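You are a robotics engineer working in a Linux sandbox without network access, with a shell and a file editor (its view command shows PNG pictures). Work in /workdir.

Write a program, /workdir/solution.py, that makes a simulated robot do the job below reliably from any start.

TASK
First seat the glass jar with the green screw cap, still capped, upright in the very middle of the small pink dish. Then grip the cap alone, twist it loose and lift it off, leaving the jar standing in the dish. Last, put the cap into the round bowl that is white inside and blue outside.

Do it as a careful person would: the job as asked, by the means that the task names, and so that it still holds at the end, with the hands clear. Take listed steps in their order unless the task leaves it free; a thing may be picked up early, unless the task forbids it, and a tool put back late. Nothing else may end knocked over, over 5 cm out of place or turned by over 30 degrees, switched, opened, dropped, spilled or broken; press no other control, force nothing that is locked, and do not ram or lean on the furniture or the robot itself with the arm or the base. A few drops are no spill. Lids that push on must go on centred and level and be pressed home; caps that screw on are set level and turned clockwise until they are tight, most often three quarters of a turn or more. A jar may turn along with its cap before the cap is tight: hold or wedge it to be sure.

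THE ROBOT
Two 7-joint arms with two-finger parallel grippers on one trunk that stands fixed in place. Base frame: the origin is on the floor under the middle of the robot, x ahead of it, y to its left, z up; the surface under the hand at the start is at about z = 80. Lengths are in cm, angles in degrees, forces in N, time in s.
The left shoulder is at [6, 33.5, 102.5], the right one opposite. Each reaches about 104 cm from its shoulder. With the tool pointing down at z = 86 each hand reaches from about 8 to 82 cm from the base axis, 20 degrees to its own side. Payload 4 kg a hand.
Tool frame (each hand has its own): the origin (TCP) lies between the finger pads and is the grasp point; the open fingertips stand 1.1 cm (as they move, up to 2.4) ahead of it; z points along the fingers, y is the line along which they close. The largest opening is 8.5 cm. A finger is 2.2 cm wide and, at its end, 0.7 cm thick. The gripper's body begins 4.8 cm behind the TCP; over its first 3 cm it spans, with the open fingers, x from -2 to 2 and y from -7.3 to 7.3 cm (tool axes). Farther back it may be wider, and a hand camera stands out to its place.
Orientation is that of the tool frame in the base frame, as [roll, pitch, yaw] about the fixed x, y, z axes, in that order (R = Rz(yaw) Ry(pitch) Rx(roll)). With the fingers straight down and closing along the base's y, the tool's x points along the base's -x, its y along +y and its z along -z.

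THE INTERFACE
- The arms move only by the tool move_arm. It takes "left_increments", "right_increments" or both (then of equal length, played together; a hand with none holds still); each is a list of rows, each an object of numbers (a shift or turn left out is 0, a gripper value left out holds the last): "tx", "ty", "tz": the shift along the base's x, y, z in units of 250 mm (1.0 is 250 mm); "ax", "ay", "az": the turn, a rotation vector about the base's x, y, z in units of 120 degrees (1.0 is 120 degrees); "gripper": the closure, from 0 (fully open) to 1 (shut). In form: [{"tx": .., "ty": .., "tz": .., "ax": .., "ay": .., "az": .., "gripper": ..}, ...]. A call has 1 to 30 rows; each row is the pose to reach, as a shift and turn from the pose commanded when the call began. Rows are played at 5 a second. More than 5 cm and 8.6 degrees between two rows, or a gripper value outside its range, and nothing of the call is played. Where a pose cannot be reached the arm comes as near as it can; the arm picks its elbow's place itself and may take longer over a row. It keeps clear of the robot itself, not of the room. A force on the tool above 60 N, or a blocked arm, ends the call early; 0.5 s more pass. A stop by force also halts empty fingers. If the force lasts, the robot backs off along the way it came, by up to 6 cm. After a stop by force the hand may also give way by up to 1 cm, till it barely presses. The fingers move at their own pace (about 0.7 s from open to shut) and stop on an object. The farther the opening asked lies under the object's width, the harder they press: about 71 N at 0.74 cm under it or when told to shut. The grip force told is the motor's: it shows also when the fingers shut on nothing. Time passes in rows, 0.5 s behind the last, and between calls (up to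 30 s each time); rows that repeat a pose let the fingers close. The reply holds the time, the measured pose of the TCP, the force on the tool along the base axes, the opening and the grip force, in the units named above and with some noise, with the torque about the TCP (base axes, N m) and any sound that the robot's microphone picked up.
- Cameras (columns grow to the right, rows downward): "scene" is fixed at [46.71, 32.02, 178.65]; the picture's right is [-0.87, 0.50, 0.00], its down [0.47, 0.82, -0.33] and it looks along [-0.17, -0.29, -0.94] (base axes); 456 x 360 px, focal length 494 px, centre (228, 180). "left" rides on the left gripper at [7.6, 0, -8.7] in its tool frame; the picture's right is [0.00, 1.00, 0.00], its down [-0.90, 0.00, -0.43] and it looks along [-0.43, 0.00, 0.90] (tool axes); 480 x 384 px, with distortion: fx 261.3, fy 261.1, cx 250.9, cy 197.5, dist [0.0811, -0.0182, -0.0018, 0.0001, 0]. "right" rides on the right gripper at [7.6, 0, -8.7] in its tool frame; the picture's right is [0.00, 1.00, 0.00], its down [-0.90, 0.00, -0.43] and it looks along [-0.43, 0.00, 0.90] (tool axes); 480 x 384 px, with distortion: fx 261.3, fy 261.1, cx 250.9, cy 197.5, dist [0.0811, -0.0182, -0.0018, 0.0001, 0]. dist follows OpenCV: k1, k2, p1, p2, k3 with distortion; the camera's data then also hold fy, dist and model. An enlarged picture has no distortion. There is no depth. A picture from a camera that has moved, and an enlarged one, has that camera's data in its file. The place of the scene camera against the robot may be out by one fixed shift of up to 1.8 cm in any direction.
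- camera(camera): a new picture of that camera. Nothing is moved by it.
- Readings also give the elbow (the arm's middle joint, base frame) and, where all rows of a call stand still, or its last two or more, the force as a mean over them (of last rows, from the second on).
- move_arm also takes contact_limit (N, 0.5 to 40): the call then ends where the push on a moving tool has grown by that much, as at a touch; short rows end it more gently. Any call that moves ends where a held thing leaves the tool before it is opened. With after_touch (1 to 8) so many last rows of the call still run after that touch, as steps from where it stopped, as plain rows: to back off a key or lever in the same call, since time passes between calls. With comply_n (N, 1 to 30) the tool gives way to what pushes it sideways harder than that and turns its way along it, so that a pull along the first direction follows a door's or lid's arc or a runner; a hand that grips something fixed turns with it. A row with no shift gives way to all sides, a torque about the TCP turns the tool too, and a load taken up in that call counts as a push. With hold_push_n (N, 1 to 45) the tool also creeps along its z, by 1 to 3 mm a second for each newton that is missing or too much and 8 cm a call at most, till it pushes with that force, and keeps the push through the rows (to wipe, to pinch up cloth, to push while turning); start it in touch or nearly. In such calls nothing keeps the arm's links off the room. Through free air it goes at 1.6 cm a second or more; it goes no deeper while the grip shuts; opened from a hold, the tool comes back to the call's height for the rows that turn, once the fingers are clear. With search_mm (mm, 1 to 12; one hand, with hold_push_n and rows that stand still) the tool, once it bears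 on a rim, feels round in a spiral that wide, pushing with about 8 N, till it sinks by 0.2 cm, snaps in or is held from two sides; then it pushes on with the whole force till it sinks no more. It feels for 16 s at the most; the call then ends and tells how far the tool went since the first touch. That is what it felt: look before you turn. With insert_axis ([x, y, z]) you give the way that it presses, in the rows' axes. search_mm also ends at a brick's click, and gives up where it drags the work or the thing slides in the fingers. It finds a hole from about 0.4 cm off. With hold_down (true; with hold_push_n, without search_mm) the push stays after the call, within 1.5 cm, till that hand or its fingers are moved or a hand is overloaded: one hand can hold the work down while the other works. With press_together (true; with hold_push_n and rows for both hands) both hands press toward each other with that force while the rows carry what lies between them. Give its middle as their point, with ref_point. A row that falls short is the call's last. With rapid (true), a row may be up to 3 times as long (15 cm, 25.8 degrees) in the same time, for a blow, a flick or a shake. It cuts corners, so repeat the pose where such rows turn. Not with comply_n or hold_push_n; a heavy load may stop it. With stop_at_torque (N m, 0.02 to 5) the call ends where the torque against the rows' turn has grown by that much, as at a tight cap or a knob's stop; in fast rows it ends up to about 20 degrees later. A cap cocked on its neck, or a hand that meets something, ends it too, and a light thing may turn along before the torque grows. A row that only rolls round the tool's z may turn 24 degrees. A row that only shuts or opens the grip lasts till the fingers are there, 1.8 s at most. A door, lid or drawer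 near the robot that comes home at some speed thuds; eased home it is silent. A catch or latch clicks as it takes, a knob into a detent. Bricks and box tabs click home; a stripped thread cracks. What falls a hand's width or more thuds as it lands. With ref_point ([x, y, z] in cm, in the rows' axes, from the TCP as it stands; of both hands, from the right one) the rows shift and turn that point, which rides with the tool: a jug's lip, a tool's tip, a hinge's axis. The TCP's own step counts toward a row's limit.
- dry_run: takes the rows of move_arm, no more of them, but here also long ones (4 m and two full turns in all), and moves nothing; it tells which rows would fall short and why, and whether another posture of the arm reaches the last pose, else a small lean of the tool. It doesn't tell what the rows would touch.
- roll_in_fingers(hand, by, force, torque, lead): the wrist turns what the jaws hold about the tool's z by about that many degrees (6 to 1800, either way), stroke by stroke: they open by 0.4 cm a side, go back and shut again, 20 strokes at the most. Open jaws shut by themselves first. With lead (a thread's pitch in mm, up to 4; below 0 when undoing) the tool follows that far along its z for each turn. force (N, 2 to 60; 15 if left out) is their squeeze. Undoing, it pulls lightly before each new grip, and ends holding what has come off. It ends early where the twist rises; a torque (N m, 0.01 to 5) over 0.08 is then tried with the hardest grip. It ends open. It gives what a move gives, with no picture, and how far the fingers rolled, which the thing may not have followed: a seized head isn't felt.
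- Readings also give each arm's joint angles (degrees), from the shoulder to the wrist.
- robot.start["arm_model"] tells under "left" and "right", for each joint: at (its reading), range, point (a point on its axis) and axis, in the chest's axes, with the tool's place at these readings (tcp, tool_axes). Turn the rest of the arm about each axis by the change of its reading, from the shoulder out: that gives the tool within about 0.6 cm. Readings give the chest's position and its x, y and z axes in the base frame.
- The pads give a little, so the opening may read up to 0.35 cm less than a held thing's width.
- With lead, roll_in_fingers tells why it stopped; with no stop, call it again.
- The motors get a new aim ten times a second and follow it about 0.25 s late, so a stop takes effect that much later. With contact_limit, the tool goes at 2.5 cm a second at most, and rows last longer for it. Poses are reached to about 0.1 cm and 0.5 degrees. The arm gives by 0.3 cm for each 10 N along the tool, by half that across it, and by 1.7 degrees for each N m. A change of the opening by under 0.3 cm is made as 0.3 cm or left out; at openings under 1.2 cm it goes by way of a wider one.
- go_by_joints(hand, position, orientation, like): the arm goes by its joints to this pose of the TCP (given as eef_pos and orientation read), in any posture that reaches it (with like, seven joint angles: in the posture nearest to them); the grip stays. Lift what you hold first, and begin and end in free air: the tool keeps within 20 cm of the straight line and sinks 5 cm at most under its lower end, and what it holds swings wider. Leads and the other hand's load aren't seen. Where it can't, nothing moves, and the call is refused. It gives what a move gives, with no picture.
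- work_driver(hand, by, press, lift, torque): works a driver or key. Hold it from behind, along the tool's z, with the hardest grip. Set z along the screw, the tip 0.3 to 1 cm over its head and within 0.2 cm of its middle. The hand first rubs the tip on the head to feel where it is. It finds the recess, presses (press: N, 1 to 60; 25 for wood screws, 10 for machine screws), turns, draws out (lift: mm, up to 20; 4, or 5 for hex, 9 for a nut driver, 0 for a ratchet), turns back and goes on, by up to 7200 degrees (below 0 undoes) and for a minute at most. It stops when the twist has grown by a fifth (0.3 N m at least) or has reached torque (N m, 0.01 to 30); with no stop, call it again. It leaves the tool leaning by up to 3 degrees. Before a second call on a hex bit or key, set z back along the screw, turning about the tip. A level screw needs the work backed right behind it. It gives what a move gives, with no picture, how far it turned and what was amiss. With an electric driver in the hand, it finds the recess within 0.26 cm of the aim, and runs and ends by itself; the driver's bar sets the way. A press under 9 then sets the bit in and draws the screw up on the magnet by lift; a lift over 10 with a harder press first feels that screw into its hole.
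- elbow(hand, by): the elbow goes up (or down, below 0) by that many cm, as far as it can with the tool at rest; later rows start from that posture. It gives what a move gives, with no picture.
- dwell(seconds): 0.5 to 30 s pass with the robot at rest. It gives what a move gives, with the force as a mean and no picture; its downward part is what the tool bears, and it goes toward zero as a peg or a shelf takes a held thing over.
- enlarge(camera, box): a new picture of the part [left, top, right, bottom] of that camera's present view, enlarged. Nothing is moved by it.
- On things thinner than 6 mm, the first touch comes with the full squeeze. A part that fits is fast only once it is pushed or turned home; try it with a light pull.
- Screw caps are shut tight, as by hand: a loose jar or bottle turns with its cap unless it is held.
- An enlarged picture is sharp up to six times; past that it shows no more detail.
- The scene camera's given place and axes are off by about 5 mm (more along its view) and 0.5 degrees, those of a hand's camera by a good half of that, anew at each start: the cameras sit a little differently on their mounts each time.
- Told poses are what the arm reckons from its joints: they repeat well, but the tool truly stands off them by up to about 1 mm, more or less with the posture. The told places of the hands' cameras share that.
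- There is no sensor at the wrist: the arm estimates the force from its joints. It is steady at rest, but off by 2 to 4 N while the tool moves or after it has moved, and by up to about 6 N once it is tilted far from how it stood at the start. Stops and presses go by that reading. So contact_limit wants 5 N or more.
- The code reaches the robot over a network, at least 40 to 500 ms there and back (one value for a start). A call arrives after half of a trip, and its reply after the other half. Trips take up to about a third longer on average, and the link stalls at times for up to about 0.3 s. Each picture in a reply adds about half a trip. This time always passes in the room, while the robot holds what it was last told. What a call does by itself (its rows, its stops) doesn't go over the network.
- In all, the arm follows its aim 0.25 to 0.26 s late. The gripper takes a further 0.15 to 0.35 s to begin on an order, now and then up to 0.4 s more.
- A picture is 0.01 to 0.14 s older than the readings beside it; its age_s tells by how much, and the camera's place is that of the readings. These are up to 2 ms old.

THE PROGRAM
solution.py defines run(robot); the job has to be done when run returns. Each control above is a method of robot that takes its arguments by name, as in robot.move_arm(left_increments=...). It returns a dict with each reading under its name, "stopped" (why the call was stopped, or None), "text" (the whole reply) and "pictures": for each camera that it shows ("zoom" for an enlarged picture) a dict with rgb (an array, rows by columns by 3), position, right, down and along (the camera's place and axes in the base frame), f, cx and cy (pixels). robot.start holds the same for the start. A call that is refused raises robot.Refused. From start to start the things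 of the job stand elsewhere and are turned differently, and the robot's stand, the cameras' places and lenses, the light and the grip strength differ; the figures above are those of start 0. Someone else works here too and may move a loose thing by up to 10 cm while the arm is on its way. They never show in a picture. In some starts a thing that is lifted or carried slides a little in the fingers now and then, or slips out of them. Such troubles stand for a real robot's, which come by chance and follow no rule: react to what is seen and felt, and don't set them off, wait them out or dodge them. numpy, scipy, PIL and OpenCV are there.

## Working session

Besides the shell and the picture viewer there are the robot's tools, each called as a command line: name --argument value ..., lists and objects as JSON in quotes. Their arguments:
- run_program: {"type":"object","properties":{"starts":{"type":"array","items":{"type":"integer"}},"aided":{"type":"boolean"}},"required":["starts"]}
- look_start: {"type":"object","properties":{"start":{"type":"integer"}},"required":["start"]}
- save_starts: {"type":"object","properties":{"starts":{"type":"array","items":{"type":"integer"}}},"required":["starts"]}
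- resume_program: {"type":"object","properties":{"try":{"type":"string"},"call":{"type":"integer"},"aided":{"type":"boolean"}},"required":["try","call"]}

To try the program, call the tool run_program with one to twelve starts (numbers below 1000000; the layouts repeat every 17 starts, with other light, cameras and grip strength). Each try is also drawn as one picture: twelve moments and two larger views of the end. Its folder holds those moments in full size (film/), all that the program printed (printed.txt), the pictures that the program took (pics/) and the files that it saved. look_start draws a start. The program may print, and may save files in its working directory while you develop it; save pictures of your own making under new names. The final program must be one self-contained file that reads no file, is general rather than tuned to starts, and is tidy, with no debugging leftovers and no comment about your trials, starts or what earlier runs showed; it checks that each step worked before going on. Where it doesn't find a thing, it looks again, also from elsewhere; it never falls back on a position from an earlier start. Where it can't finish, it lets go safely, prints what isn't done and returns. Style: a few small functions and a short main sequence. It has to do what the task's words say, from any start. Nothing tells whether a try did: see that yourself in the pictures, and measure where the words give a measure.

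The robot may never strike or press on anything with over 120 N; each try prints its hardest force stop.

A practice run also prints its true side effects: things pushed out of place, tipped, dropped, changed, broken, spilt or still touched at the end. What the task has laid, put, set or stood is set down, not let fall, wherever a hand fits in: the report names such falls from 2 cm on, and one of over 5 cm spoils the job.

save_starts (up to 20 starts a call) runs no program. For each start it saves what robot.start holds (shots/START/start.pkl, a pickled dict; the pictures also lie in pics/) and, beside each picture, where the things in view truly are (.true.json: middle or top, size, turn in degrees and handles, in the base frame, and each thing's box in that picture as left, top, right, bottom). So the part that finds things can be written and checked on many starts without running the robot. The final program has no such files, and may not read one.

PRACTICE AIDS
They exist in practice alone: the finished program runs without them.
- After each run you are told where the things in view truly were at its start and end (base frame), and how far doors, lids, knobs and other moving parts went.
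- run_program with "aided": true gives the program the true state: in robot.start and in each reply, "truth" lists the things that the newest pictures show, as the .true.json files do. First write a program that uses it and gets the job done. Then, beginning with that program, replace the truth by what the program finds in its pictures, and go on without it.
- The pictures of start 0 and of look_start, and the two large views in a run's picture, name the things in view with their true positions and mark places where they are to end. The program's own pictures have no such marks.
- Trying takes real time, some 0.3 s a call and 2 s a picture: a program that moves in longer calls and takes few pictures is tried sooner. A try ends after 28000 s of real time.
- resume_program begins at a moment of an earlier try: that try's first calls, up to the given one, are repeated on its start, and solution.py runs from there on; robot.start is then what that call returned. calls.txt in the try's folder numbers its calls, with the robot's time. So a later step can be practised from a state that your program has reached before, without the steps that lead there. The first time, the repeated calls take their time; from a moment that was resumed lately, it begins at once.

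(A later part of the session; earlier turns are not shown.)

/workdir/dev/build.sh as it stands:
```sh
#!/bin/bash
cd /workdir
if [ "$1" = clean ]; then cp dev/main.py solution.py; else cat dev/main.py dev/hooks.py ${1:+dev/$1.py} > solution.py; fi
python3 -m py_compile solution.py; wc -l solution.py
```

run_program --starts '[2,11]' --aided true

```text
start 2: the program ran to its end; ended at 256 s after 129 calls; force stops 0; side effects: none; picture: runs/045_start2/film.png
truly, at the start (base frame, cm): mint jar middle [39.6, 5.2, 85.4], turned 11.0 degrees; jewellery dish top [44.1, 21.9, 80.3], turned -17.0 degrees; lid middle [39.6, 5.2, 90.4], turned 11.0 degrees; cereal bowl top [60.6, -12.2, 80.8], turned 107.0 degrees; jewellery dish middle [44.1, 21.9, 80.9], turned -17.0 degrees; calculator minus key middle [42.3, 32.9, 82.4], slid to -0.0 (shut 0.0, open 0.2); calculator plus key middle [39.1, 32.9, 82.4], slid to -0.0 (shut 0.0, open 0.2); arcade game left button middle [43.5, -32.0, 88.2], slid to -0.0 (shut 0.0, open 0.3); calculator times key middle [45.5, 32.9, 82.4], slid to -0.0 (shut 0.0, open 0.2); calculator divide key middle [48.7, 32.9, 82.4], slid to -0.0 (shut 0.0, open 0.2); calculator three key middle [42.3, 36.3, 82.4], slid to -0.0 (shut 0.0, open 0.2); calculator equals key middle [39.1, 36.3, 82.4], slid to -0.0 (shut 0.0, open 0.2); cereal bowl middle [60.6, -12.2, 83.4], turned 107.0 degrees; calculator six key middle [45.5, 36.3, 82.4], slid to -0.0 (shut 0.0, open 0.2); calculator nine key middle [48.7, 36.3, 82.4], slid to -0.0 (shut 0.0, open 0.2); calculator two key middle [42.3, 39.7, 82.4], slid to -0.0 (shut 0.0, open 0.2)
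truly, at the end (base frame, cm): mint jar middle [44.2, 22.1, 85.8], turned 13.0 degrees; lid middle [60.8, -12.4, 81.5], turned -161.0 degrees; cereal bowl top [60.5, -12.2, 80.8], turned 107.0 degrees; arcade game right button middle [43.5, -36.5, 88.2], slid to -0.0 (shut 0.0, open 0.3); arcade game left button middle [43.5, -32.0, 88.2], slid to -0.0 (shut 0.0, open 0.3); arcade game start button middle [43.5, -44.0, 88.2], slid to -0.0 (shut 0.0, open 0.3); arcade game fire button middle [43.5, -51.5, 88.2], slid to -0.0 (shut 0.0, open 0.3); arcade game middle [52.5, -42.0, 101.3], turned -90.0 degrees; calculator clear key middle [39.1, 43.1, 82.4], slid to -0.0 (shut 0.0, open 0.2); calculator zero key middle [39.1, 39.7, 82.4], slid to -0.0 (shut 0.0, open 0.2); arcade game switch middle [37.0, -52.0, 83.7], turned to -0.0 degrees (shut 0.0, open 50.0); calculator equals key middle [39.1, 36.3, 82.4], slid to -0.0 (shut 0.0, open 0.2); calculator plus key middle [39.1, 32.9, 82.4], slid to -0.0 (shut 0.0, open 0.2); calculator one key middle [42.3, 43.1, 82.4], slid to -0.0 (shut 0.0, open 0.2); calculator two key middle [42.3, 39.7, 82.4], slid to -0.0 (shut 0.0, open 0.2); calculator three key middle [42.3, 36.3, 82.4], slid to -0.0 (shut 0.0, open 0.2)
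truly, parts that move: calculator minus key slides from 0 (shut) to 2 (open) mm: -0 at the start, -0 to -0 on the way, -0 at the end; calculator plus key slides from 0 (shut) to 2 (open) mm: -0 at the start, -0 to -0 on the way, -0 at the end; arcade game left button slides from 0 (shut) to 3 (open) mm: -0 at the start, -0 to -0 on the way, -0 at the end; calculator times key slides from 0 (shut) to 2 (open) mm: -0 at the start, -0 to -0 on the way, -0 at the end; calculator divide key slides from 0 (shut) to 2 (open) mm: -0 at the start, -0 to -0 on the way, -0 at the end; calculator three key slides from 0 (shut) to 2 (open) mm: -0 at the start, -0 to -0 on the way, -0 at the end; calculator equals key slides from 0 (shut) to 2 (open) mm: -0 at the start, -0 to -0 on the way, -0 at the end; calculator six key slides from 0 (shut) to 2 (open) mm: -0 at the start, -0 to -0 on the way, -0 at the end
Trying again: staged setback
Done: the open jar stands in the dish and its cap lies in the bowl.

start 11: the program ran to its end; ended at 264 s after 127 calls; force stops 0; side effects: none; picture: runs/045_start11/film.png
truly, at the start (base frame, cm): mint jar middle [53.2, 5.8, 85.4], turned 174.0 degrees; jewellery dish top [44.0, 19.6, 80.3], turned -10.0 degrees; lid middle [53.2, 5.8, 90.4], turned 174.0 degrees; cereal bowl top [34.4, 1.8, 80.8], turned 20.0 degrees; calculator divide key middle [43.7, 32.9, 82.4], slid to -0.0 (shut 0.0, open 0.2); calculator times key middle [40.5, 32.9, 82.4], slid to -0.0 (shut 0.0, open 0.2); calculator nine key middle [43.7, 36.3, 82.4], slid to -0.0 (shut 0.0, open 0.2); calculator six key middle [40.5, 36.3, 82.4], slid to -0.0 (shut 0.0, open 0.2); calculator minus key middle [37.3, 32.9, 82.4], slid to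 -0.0 (shut 0.0, open 0.2); calculator three key middle [37.3, 36.3, 82.4], slid to -0.0 (shut 0.0, open 0.2); calculator eight key middle [43.7, 39.7, 82.4], slid to -0.0 (shut 0.0, open 0.2); calculator five key middle [40.5, 39.7, 82.4], slid to -0.0 (shut 0.0, open 0.2); calculator two key middle [37.3, 39.7, 82.4], slid to -0.0 (shut 0.0, open 0.2); calculator plus key middle [34.1, 32.9, 82.4], slid to -0.0 (shut 0.0, open 0.2); calculator middle [42.0, 38.0, 81.1], turned -90.0 degrees; calculator equals key middle [34.1, 36.3, 82.4], slid to -0.0 (shut 0.0, open 0.2)
truly, at the end (base frame, cm): mint jar middle [43.4, 19.6, 85.8], turned 174.0 degrees; lid middle [34.4, 1.8, 81.5], turned 111.0 degrees; cereal bowl top [34.4, 1.9, 80.8], turned 20.0 degrees; arcade game right button middle [38.5, -36.5, 88.2], slid to -0.0 (shut 0.0, open 0.3); arcade game left button middle [38.5, -32.0, 88.2], slid to -0.0 (shut 0.0, open 0.3); arcade game start button middle [38.5, -44.0, 88.2], slid to -0.0 (shut 0.0, open 0.3); arcade game middle [47.5, -42.0, 101.3], turned -90.0 degrees; arcade game fire button middle [38.5, -51.5, 88.2], slid to -0.0 (shut 0.0, open 0.3); calculator clear key middle [34.1, 43.1, 82.4], slid to -0.0 (shut 0.0, open 0.2); calculator zero key middle [34.1, 39.7, 82.4], slid to -0.0 (shut 0.0, open 0.2); calculator equals key middle [34.1, 36.3, 82.4], slid to -0.0 (shut 0.0, open 0.2); arcade game switch middle [32.0, -52.0, 83.7], turned to -0.0 degrees (shut 0.0, open 50.0); calculator one key middle [37.3, 43.1, 82.4], slid to -0.0 (shut 0.0, open 0.2); calculator two key middle [37.3, 39.7, 82.4], slid to -0.0 (shut 0.0, open 0.2); calculator plus key middle [34.1, 32.9, 82.4], slid to -0.0 (shut 0.0, open 0.2); calculator three key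 middle [37.3, 36.3, 82.4], slid to -0.0 (shut 0.0, open 0.2)
truly, parts that move: calculator divide key slides from 0 (shut) to 2 (open) mm: -0 at the start, -0 to -0 on the way, -0 at the end; calculator times key slides from 0 (shut) to 2 (open) mm: -0 at the start, -0 to -0 on the way, -0 at the end; calculator nine key slides from 0 (shut) to 2 (open) mm: -0 at the start, -0 to -0 on the way, -0 at the end; calculator six key slides from 0 (shut) to 2 (open) mm: -0 at the start, -0 to -0 on the way, -0 at the end; calculator minus key slides from 0 (shut) to 2 (open) mm: -0 at the start, -0 to -0 on the way, -0 at the end; calculator three key slides from 0 (shut) to 2 (open) mm: -0 at the start, -0 to -0 on the way, -0 at the end; calculator eight key slides from 0 (shut) to 2 (open) mm: -0 at the start, -0 to -0 on the way, -0 at the end; calculator five key slides from 0 (shut) to 2 (open) mm: -0 at the start, -0 to -0 on the way, -0 at the end
Trying again: staged setback
Done: the open jar stands in the dish and its cap lies in the bowl.
```

```bash
cd /workdir; for r in 045_start2 045_start11; do echo == $r; sed -n '/^UNSCREW/,/PUT_CAP/p' runs/$r/log.txt | sed -E 's/ q \[.*\] e \[[^]]*\]//; s/ t [0-9.]+ / /' | cut -c1-140 | head -60; grep cam runs/$r/log.txt | tail -1; done
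```

```text
== 045_start2
UNSCREW left [  44.14   22.01   92.   -133.7    90.  ]
  #69 move l 5 [44.1, 22.03, 92.04] [179.9, -0.2, -169.9] F [1.2, 0.0, -0.2] Tz 0.12 w 7.64  
  #70 move l 1 [44.1, 22.04, 92.07] [179.9, -0.2, -169.8] F [1.2, 0.2, 0.0] Tz 0.12 w 6.05  
  #71 move l 16 [44.11, 22.02, 92.14] [179.9, -0.1, -97.3] F [1.8, 1.4, 2.8] Tz 0.15 w 6.05  
  #72 move l 3 [44.08, 22.06, 92.39] [-180.0, 0.1, -97.4] F [3.7, 2.3, -7.4] Tz 0.08 w 6.05  
  #73 move l 3 [44.13, 22.07, 92.74] [-180.0, 0.2, -97.4] F [2.1, 1.4, -12.0] Tz 0.23 w 6.05  
  #74 move l 3 [44.1, 22.12, 93.02] [180.0, 0.4, -97.4] F [2.6, 1.7, -15.1] Tz 0.06 w 6.05  
  #75 move l 3 [44.14, 22.0, 92.15] [179.8, -0.2, -97.5] F [0.1, 2.9, 0.5] Tz 0.19 w 6.05  
  #76 move l 1 [44.07, 22.0, 92.15] [179.8, -0.1, -97.5] F [0.9, 0.3, 0.0] Tz 0.1 w 7.73  
  #77 move l 9 [44.16, 22.0, 92.05] [-179.9, 0.0, -169.9] F [0.5, 1.1, -0.7] Tz 0.06 w 7.73  
  #78 move l 1 [44.13, 22.05, 92.09] [-180.0, 0.0, -169.9] F [0.1, 1.0, -1.2] Tz 0.06 w 6.05  
  #79 move l 9 [44.17, 22.04, 92.17] [180.0, 0.0, -97.6] F [0.5, 0.2, 3.9] Tz 0.17 w 6.05  
  #80 move l 3 [44.19, 22.04, 92.37] [180.0, 0.1, -97.9] F [0.7, 0.8, -6.3] Tz 0.31 w 6.05  
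  #81 move l 3 [44.17, 22.04, 92.2] [180.0, 0.0, -97.9] F [-0.5, 1.3, -1.5] Tz 0.19 w 6.05  
  #82 move l 1 [44.17, 22.04, 92.21] [180.0, 0.0, -97.9] F [0.4, 0.4, -0.5] Tz 0.2 w 7.67  
  #83 move l 9 [44.15, 21.95, 92.06] [-179.8, 0.2, -169.7] F [1.1, 0.3, 0.0] Tz 0.17 w 7.67  
  #84 move l 1 [44.16, 22.05, 92.08] [-179.9, 0.2, -169.6] F [0.8, 0.9, 0.5] Tz 0.1 w 6.08  
  #85 move l 9 [44.13, 22.08, 92.17] [-180.0, 0.2, -97.4] F [1.2, 0.2, -0.2] Tz 0.01 w 6.08  
!! SETBACK in unscrew staged setback
!! SETBACK in take_cap_off staged setback
TAKE_CAP_OFF left [44.11 22.03 91.5   0.  ] right
  #86 move l 20 [44.13, 22.08, 92.17] [-180.0, 0.2, -97.5] F [0.7, 0.5, 0.5] Tz 0.05 w 6.08 stopped in row 3 (left hand): the force on the t
  #87 move l 1 [44.13, 22.08, 92.17] [-180.0, 0.2, -97.5] F [1.0, 0.1, -0.6] Tz 0.04 w 7.25  
  #88 move l 6 [44.12, 22.06, 103.02] [-180.0, 0.2, -97.5] F [1.4, -1.0, -1.0] Tz -0.01 w 7.25  
  #89 move l 1 [44.13, 22.06, 103.01] [-180.0, 0.2, -97.5] F [1.4, -1.1, -0.9] Tz -0.01 w 8.51  
  #90 move l 5 [44.17, 21.97, 103.02] [-179.8, 0.2, -133.8] F [1.3, 0.0, -0.5] Tz 0.08 w 8.51  
  #91 elbo l 0 [44.17, 21.96, 103.0] [-179.9, 0.2, -133.6] F [1.4, 0.0, -0.5] Tz 0.08 w 8.51  
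  #92 cam left TRUE jar [44.2, 22.1, 85.8] y13.0 t0 | lid [44.2, 22.1, 91.0] y-130.0 t0 | dish [44.2, 22.1, 80.9] y-17.0 t0
     find open jar 89.7 -> None
     find cap 91.5 -> [44.21 22.1  91.5  -0.  ]
  #93 move l 1 [44.17, 21.96, 103.01] [-179.9, 0.2, -133.6] F [1.5, 0.0, -0.4] Tz 0.07 w 7.64  
  #94 move l 12 [44.16, 22.16, 91.97] [-179.8, -0.4, -133.6] F [1.1, -0.9, 1.1] Tz 0.03 w 7.64  
UNSCREW left [  44.21   22.1    92.   -133.6    90.  ]
  #95 move l 5 [44.21, 22.04, 92.06] [179.8, 0.0, -169.9] F [1.4, -0.5, 0.5] Tz 0.08 w 7.64  
  #96 move l 1 [44.22, 22.06, 92.06] [179.6, 0.0, -169.9] F [0.0, -0.4, 2.0] Tz 0.05 w 6.13  
  #97 move l 16 [44.22, 22.11, 92.13] [179.8, 0.1, -97.7] F [0.3, -0.4, 1.9] Tz 0.09 w 6.13  
  #98 move l 3 [44.2, 22.09, 92.56] [179.7, 0.2, -97.9] F [1.4, 0.7, -1.2] Tz -0.01 w 6.13  
  #99 move l 3 [44.2, 22.09, 93.04] [179.8, 0.2, -97.9] F [0.9, 0.0, -1.5] Tz -0.04 w 6.13  
  #100 move l 3 [44.19, 22.1, 93.55] [179.8, 0.2, -97.9] F [0.7, 0.7, -1.2] Tz 0.07 w 6.13  
  #101 move l 3 [44.2, 22.09, 94.06] [179.8, 0.2, -97.9] F [1.5, 0.6, -1.3] Tz 0.06 w 6.13  
  #102 move l 8 [44.25, 22.07, 96.05] [179.9, -0.1, -133.5] F [0.2, -0.2, -1.6] Tz 0.1 w 6.13  
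  #103 move r 4 [43.78, 21.69, 87.04] [179.9, -70.0, 46.3] F [0.2, -1.9, -3.0] Tz 0.2 w 7.11  
RELEASE_JAR right [44.11 22.03 91.5   0.  ]
  #104 move r 4 [43.8, 21.71, 86.0] [179.9, -70.1, 46.4] F [0.5, -2.5, 0.4] Tz 0.37 w 7.11  
  #105 move r 1 [43.82, 21.74, 85.92] [179.9, -70.1, 46.3] F [0.4, -2.5, 2.6] Tz 0.33 w 8.51  
  #106 move r 9 [38.56, 16.22, 88.78] [-180.0, -70.1, 46.3] F [0.3, -1.7, 0.6] Tz 0.22 w 8.51  
  #107 move r 5 [34.59, 12.2, 106.78] [-180.0, -70.0, 46.3] F [1.1, -1.3, 0.5] Tz 0.26 w 8.51  
  #108 move r 8 [33.64, 5.78, 131.94] [99.1, -90.0, 136.2] F [1.0, -2.2, 2.1] Tz 0.37 w 8.51  
  #109 go_b r 0 [17.45, -17.11, 115.99] [179.9, -0.1, 55.2] F [-0.2, 0.1, -1.6] Tz 0.11 w 8.51  
  #110 move r 15 [25.58, -37.68, 115.98] [-179.7, 0.3, -12.0] F [-0.3, 0.1, 0.0] Tz 0.18 w 8.51  
PUT_CAP_IN_BOWL left
  #125 cam left TRUE jar [44.2, 22.1, 85.8] y13.0 t0 | lid [60.8, -12.4, 81.5] y-161.0 t0 | dish [44.2, 22.1, 80.9] y-17.0 t0
== 045_start11
UNSCREW right [ 43.31  19.76  92.   113.8   90.  ]
  #69 move r 5 [43.34, 19.78, 92.01] [-179.8, -0.2, 77.7] F [0.1, 0.7, 1.3] Tz -0.06 w 7.72  
  #70 move r 1 [43.38, 19.76, 92.1] [-180.0, -0.2, 77.7] F [0.5, -0.2, 1.1] Tz -0.05 w 6.08  
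  #71 move r 16 [43.32, 19.76, 92.16] [-179.9, -0.3, 149.7] F [-0.9, -0.4, 2.8] Tz -0.05 w 6.08  
  #72 move r 3 [43.3, 19.7, 92.25] [-179.8, -0.2, 149.6] F [0.1, 0.8, -6.2] Tz -0.01 w 6.08  
  #73 move r 3 [43.35, 19.77, 92.53] [-179.7, -0.1, 149.6] F [-0.9, -1.0, -12.1] Tz -0.03 w 6.08  
  #74 move r 3 [43.29, 19.71, 92.62] [-179.5, -0.1, 149.5] F [0.8, -0.1, -15.5] Tz -0.05 w 6.08  
  #75 move r 3 [43.32, 19.81, 92.21] [-179.9, -0.2, 149.6] F [1.1, 0.1, -5.4] Tz 0.08 w 6.08  
  #76 move r 1 [43.3, 19.79, 92.2] [-179.7, -0.2, 149.5] F [0.6, 0.0, 0.1] Tz -0.01 w 7.63  
  #77 move r 9 [43.34, 19.77, 92.04] [179.9, -0.1, 78.2] F [0.5, 0.3, -0.1] Tz -0.1 w 7.63  
  #78 move r 1 [43.37, 19.75, 92.07] [179.7, -0.1, 78.1] F [0.3, -0.1, -0.2] Tz -0.1 w 6.12  
  #79 move r 9 [43.31, 19.75, 92.16] [179.8, -0.1, 150.1] F [-1.5, -2.3, 2.5] Tz -0.06 w 6.12  
  #80 move r 3 [43.32, 19.69, 92.25] [179.9, -0.1, 149.9] F [-0.2, -0.6, -5.9] Tz -0.05 w 6.12  
  #81 move r 3 [43.31, 19.69, 92.53] [179.9, 0.0, 149.9] F [0.2, -1.0, -12.1] Tz -0.13 w 6.12  
  #82 move r 3 [43.36, 19.82, 92.22] [179.5, -0.1, 149.9] F [-1.3, -2.7, -5.2] Tz 0.18 w 6.12  
  #83 move r 1 [43.38, 19.83, 92.27] [179.4, -0.1, 149.9] F [1.0, -0.9, -0.2] Tz 0.09 w 7.68  
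  #84 move r 9 [43.29, 19.67, 91.98] [-179.8, 0.1, 78.0] F [0.6, -0.3, 0.3] Tz 0.04 w 7.68  
  #85 move r 1 [43.37, 19.65, 92.04] [-179.8, 0.1, 77.8] F [1.5, 0.5, 1.3] Tz -0.02 w 6.12  
  #86 move r 9 [43.35, 19.64, 92.1] [180.0, 0.2, 150.2] F [2.3, 0.0, 1.2] Tz -0.06 w 6.12  
!! SETBACK in unscrew staged setback
!! SETBACK in take_cap_off staged setback
TAKE_CAP_OFF right [43.31 19.75 91.5   0.  ] left
  #87 move r 20 [43.36, 19.65, 92.1] [-179.9, 0.2, 150.1] F [2.0, 0.0, -0.4] Tz 0.06 w 6.12 stopped in row 3 (right hand): the force on the 
  #88 move r 1 [43.33, 19.64, 92.06] [-179.9, 0.2, 150.1] F [0.9, -0.6, 0.2] Tz 0.04 w 7.28  
  #89 move r 6 [43.27, 19.67, 102.98] [-179.9, 0.2, 150.1] F [1.5, -0.8, -0.2] Tz -0.02 w 7.28  
  #90 move r 1 [43.27, 19.67, 102.98] [-179.9, 0.2, 150.1] F [1.3, -0.8, -0.2] Tz -0.03 w 8.52  
  #91 move r 5 [43.32, 19.73, 103.01] [-179.9, -0.2, 113.7] F [1.7, -0.9, 0.3] Tz 0.0 w 8.52  
  #92 elbo r 0 [43.33, 19.73, 103.05] [-179.9, -0.2, 113.9] F [1.6, -0.9, 0.3] Tz 0.0 w 8.52  
  #93 cam right TRUE jar [43.3, 19.7, 85.8] y174.0 t0 | lid [43.3, 19.7, 91.0] y30.0 t0 | dish [43.6, 19.6, 80.9] y-14.0 t0
     find open jar 89.7 -> None
     find cap 91.5 -> [43.31 19.72 91.5  -0.  ]
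  #94 move r 1 [43.33, 19.73, 103.05] [-179.9, -0.2, 113.9] F [1.6, -0.9, 0.3] Tz 0.0 w 7.63  
  #95 move r 12 [43.33, 19.73, 91.95] [-179.8, 0.3, 113.9] F [1.0, -0.1, 0.0] Tz 0.1 w 7.63  
UNSCREW right [ 43.31  19.72  92.   113.9   90.  ]
  #96 move r 5 [43.32, 19.73, 92.14] [179.8, -0.1, 77.7] F [1.1, 0.0, 0.4] Tz -0.06 w 7.63  
  #97 move r 1 [43.34, 19.72, 92.13] [179.6, 0.0, 78.1] F [0.2, 0.1, -0.3] Tz 0.04 w 6.04  
  #98 move r 16 [43.33, 19.75, 92.19] [179.7, -0.2, 150.0] F [-0.2, -1.1, 2.6] Tz 0.07 w 6.04  
  #99 move r 3 [43.29, 19.73, 92.65] [179.7, -0.2, 149.9] F [2.3, -0.6, -0.9] Tz -0.12 w 6.04  
  #100 move r 3 [43.28, 19.74, 93.13] [179.7, -0.2, 149.9] F [2.8, -0.3, 0.6] Tz -0.1 w 6.04  
  #101 move r 3 [43.27, 19.7, 93.61] [179.7, -0.2, 149.9] F [0.3, 0.5, -0.4] Tz -0.08 w 6.04  
  #102 move r 3 [43.28, 19.71, 94.15] [179.7, -0.2, 149.9] F [0.1, 0.3, -0.7] Tz -0.11 w 6.04  
  #103 move r 8 [43.3, 19.73, 96.15] [179.8, -0.2, 114.0] F [1.4, 0.0, -0.3] Tz -0.13 w 6.04  
  #104 move l 4 [43.08, 20.23, 87.03] [-179.5, -69.8, -66.4] F [1.5, -5.6, 0.1] Tz -0.12 w 7.12  
RELEASE_JAR left [43.31 19.75 91.5   0.  ]
  #105 move l 4 [43.15, 20.12, 86.02] [-179.7, -69.9, -66.2] F [0.9, -6.4, 3.6] Tz 0.1 w 7.12  
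  #106 move l 1 [43.17, 20.14, 85.91] [-179.7, -69.9, -66.2] F [0.1, -5.3, 5.0] Tz 0.1 w 8.52  
  #107 move l 9 [40.06, 27.08, 88.77] [178.7, -70.2, -64.6] F [1.0, -5.1, 4.3] Tz 0.07 w 8.52  
  #108 move l 5 [37.67, 32.13, 106.75] [-179.7, -69.9, -66.3] F [1.9, -5.2, 3.9] Tz -0.14 w 8.52  
  #109 move l 19 [49.54, 53.83, 132.02] [-83.0, -89.8, -71.9] F [0.2, -2.5, 3.5] Tz 0.22 w 8.52  
  #110 go_b l 0 [24.09, 41.92, 116.05] [179.8, -0.1, 25.0] F [0.7, -0.2, -0.9] Tz -0.05 w 8.52  
  #111 move l 1 [24.12, 41.93, 115.93] [-179.8, -0.1, 25.1] F [0.6, 0.3, -0.5] Tz -0.02 w 8.52  
PUT_CAP_IN_BOWL right
  #123 cam right TRUE jar [43.4, 19.6, 85.8] y174.0 t0 | lid [34.4, 1.8, 81.5] y111.0 t0 | dish [43.6, 19.6, 80.9] y-14.0 t0 | bowl [34.4, 1.9, 83.4] y20.0 t0
```

```bash
cd /workdir; grep mount runs/045_start11/log.txt; sed -n '/^CENTRE_OVER_DISH/,/^SEARCH/p' runs/045_start11/log.txt | sed -E 's/ q \[.*\] e \[[^]]*\]//; s/ t [0-9.]+ / /' | cut -c1-260 | head -40; python3 dev/sum.py 044 045
```

```text
     mount [-0.13  0.21 -0.53] [-0.01 -0.19  0.02]
CENTRE_OVER_DISH left
CARRY left [  43.96   19.68   94.7  -180.     90.  ] [34.49  1.8  86.8  -0.  ]
  #38 move l 4 [53.24, 5.95, 94.68] [179.9, 0.5, 179.8] F [0.3, -0.7, -3.9] Tz -0.15 w 6.08  
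  #39 move l 3 [49.47, 11.31, 94.74] [-179.7, 0.1, -179.9] F [-0.3, 0.6, -3.0] Tz -0.09 w 6.08  
  #40 move l 3 [44.04, 19.73, 94.65] [-179.9, -0.1, -180.0] F [1.3, -2.2, -2.8] Tz -0.1 w 6.08  
  #41 cam left TRUE jar [43.9, 19.7, 88.6] y174.0 t1 | lid [44.0, 19.7, 93.6] y174.0 t1 | dish [44.0, 19.6, 80.9] y-10.0 t0 | bowl [34.4, 1.8, 83.4] y20.0 t0
     find cap 94.35 -> [43.89 19.79 94.45 -0.  ]
     find dish 81.8 -> [ 43.85  19.64  81.8  169.42]
LOWER_INTO_DISH left [  44.01   19.58   91.7  -180.     90.  ]
  #42 move l 2 [43.98, 19.56, 93.67] [-180.0, -0.1, -180.0] F [-0.1, 0.4, -4.1] Tz 0.01 w 6.08  
  #43 move l 9 [44.03, 19.59, 92.77] [179.9, -0.1, 180.0] F [0.8, -0.1, -1.9] Tz -0.04 w 6.08 stopped in row 5 (left hand): the force on the tool changed by as much as was asked; the commanded pose now lies on the row's line, as far along as the tool got 
  #44 move l 3 [43.5, 19.77, 91.85] [-179.7, 0.1, 179.8] F [0.0, -2.3, 4.4] Tz -0.06 w 6.08  
  #45 move l 1 [43.42, 19.76, 91.86] [-179.8, 0.1, 179.8] F [0.9, 0.3, 0.0] Tz -0.03 w 8.52  
  #46 move l 3 [43.57, 19.93, 96.75] [179.7, 0.0, 179.8] F [-0.3, 0.5, 1.1] Tz 0.03 w 8.52  
  #47 cam left TRUE jar [43.4, 19.7, 85.8] y174.0 t0 | lid [43.4, 19.7, 90.8] y174.0 t0 | dish [43.6, 19.5, 80.9] y-14.0 t0 | bowl [34.4, 1.8, 83.4] y20.0 t0
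     find cap 91.5 -> [43.31 19.75 91.69 -0.  ]
     find dish 81.8 -> [ 43.43  19.51  81.8  165.94]
  #48 move l 7 [29.9, 5.07, 112.03] [179.9, -0.1, -179.6] F [-0.9, -0.3, -0.8] Tz -0.06 w 8.52  
SEARCH left bowl 86.8
044_start2 calls 128 t 251.3 low [91.78] | none: bowl@SEARCH bowl@SEARCH open@TAKE_C open@TAKE_C
      hold right 44
      #72 F[2.0, 3.8, -13.1] UNSCREW
      #73 touch UNSCREW z93.0
      #80 touch UNSCREW z93.5
      #86 !! unscrew staged setback
      #87 touch TAKE_CAP_OFF z92.9
      #125 !! check_jar the open jar is not to be seen in the middle of the dish
044_start3 calls 126 t 269.2 low [91.83] | none: open@TAKE_C open@TAKE_C
      hold left -100
      #72 F[-1.5, 0.8, -14.8] UNSCREW
      #73 touch UNSCREW z92.7
      #85 !! unscrew staged setback
      #86 touch TAKE_CAP_OFF z92.0
045_start11 calls 127 t 263.6 low [92.77] | none: open@TAKE_C open@TAKE_C
      hold left -66
      #73 F[-0.9, -1.0, -12.1] UNSCREW
      #74 F[0.8, -0.1, -15.5] UNSCREW
      #81 F[0.2, -1.0, -12.1] UNSCREW
      #86 !! unscrew staged setback
      #87 touch TAKE_CAP_OFF z92.1
045_start2 calls 129 t 255.4 low [91.89] | none: bowl@SEARCH bowl@SEARCH open@TAKE_C open@TAKE_C
      hold right 46
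      #74 F[2.6, 1.7, -15.1] UNSCREW
      #85 !! unscrew staged setback
      #86 touch TAKE_CAP_OFF z92.2
      #118 touch SEARCH z83.7
```

```bash
cd /workdir; dev/build.sh clean; cp solution.py dev/solution_046.py; awk 'length>112' solution.py; python3 -m pyflakes solution.py 2>/dev/null
```

```text
823 solution.py
```

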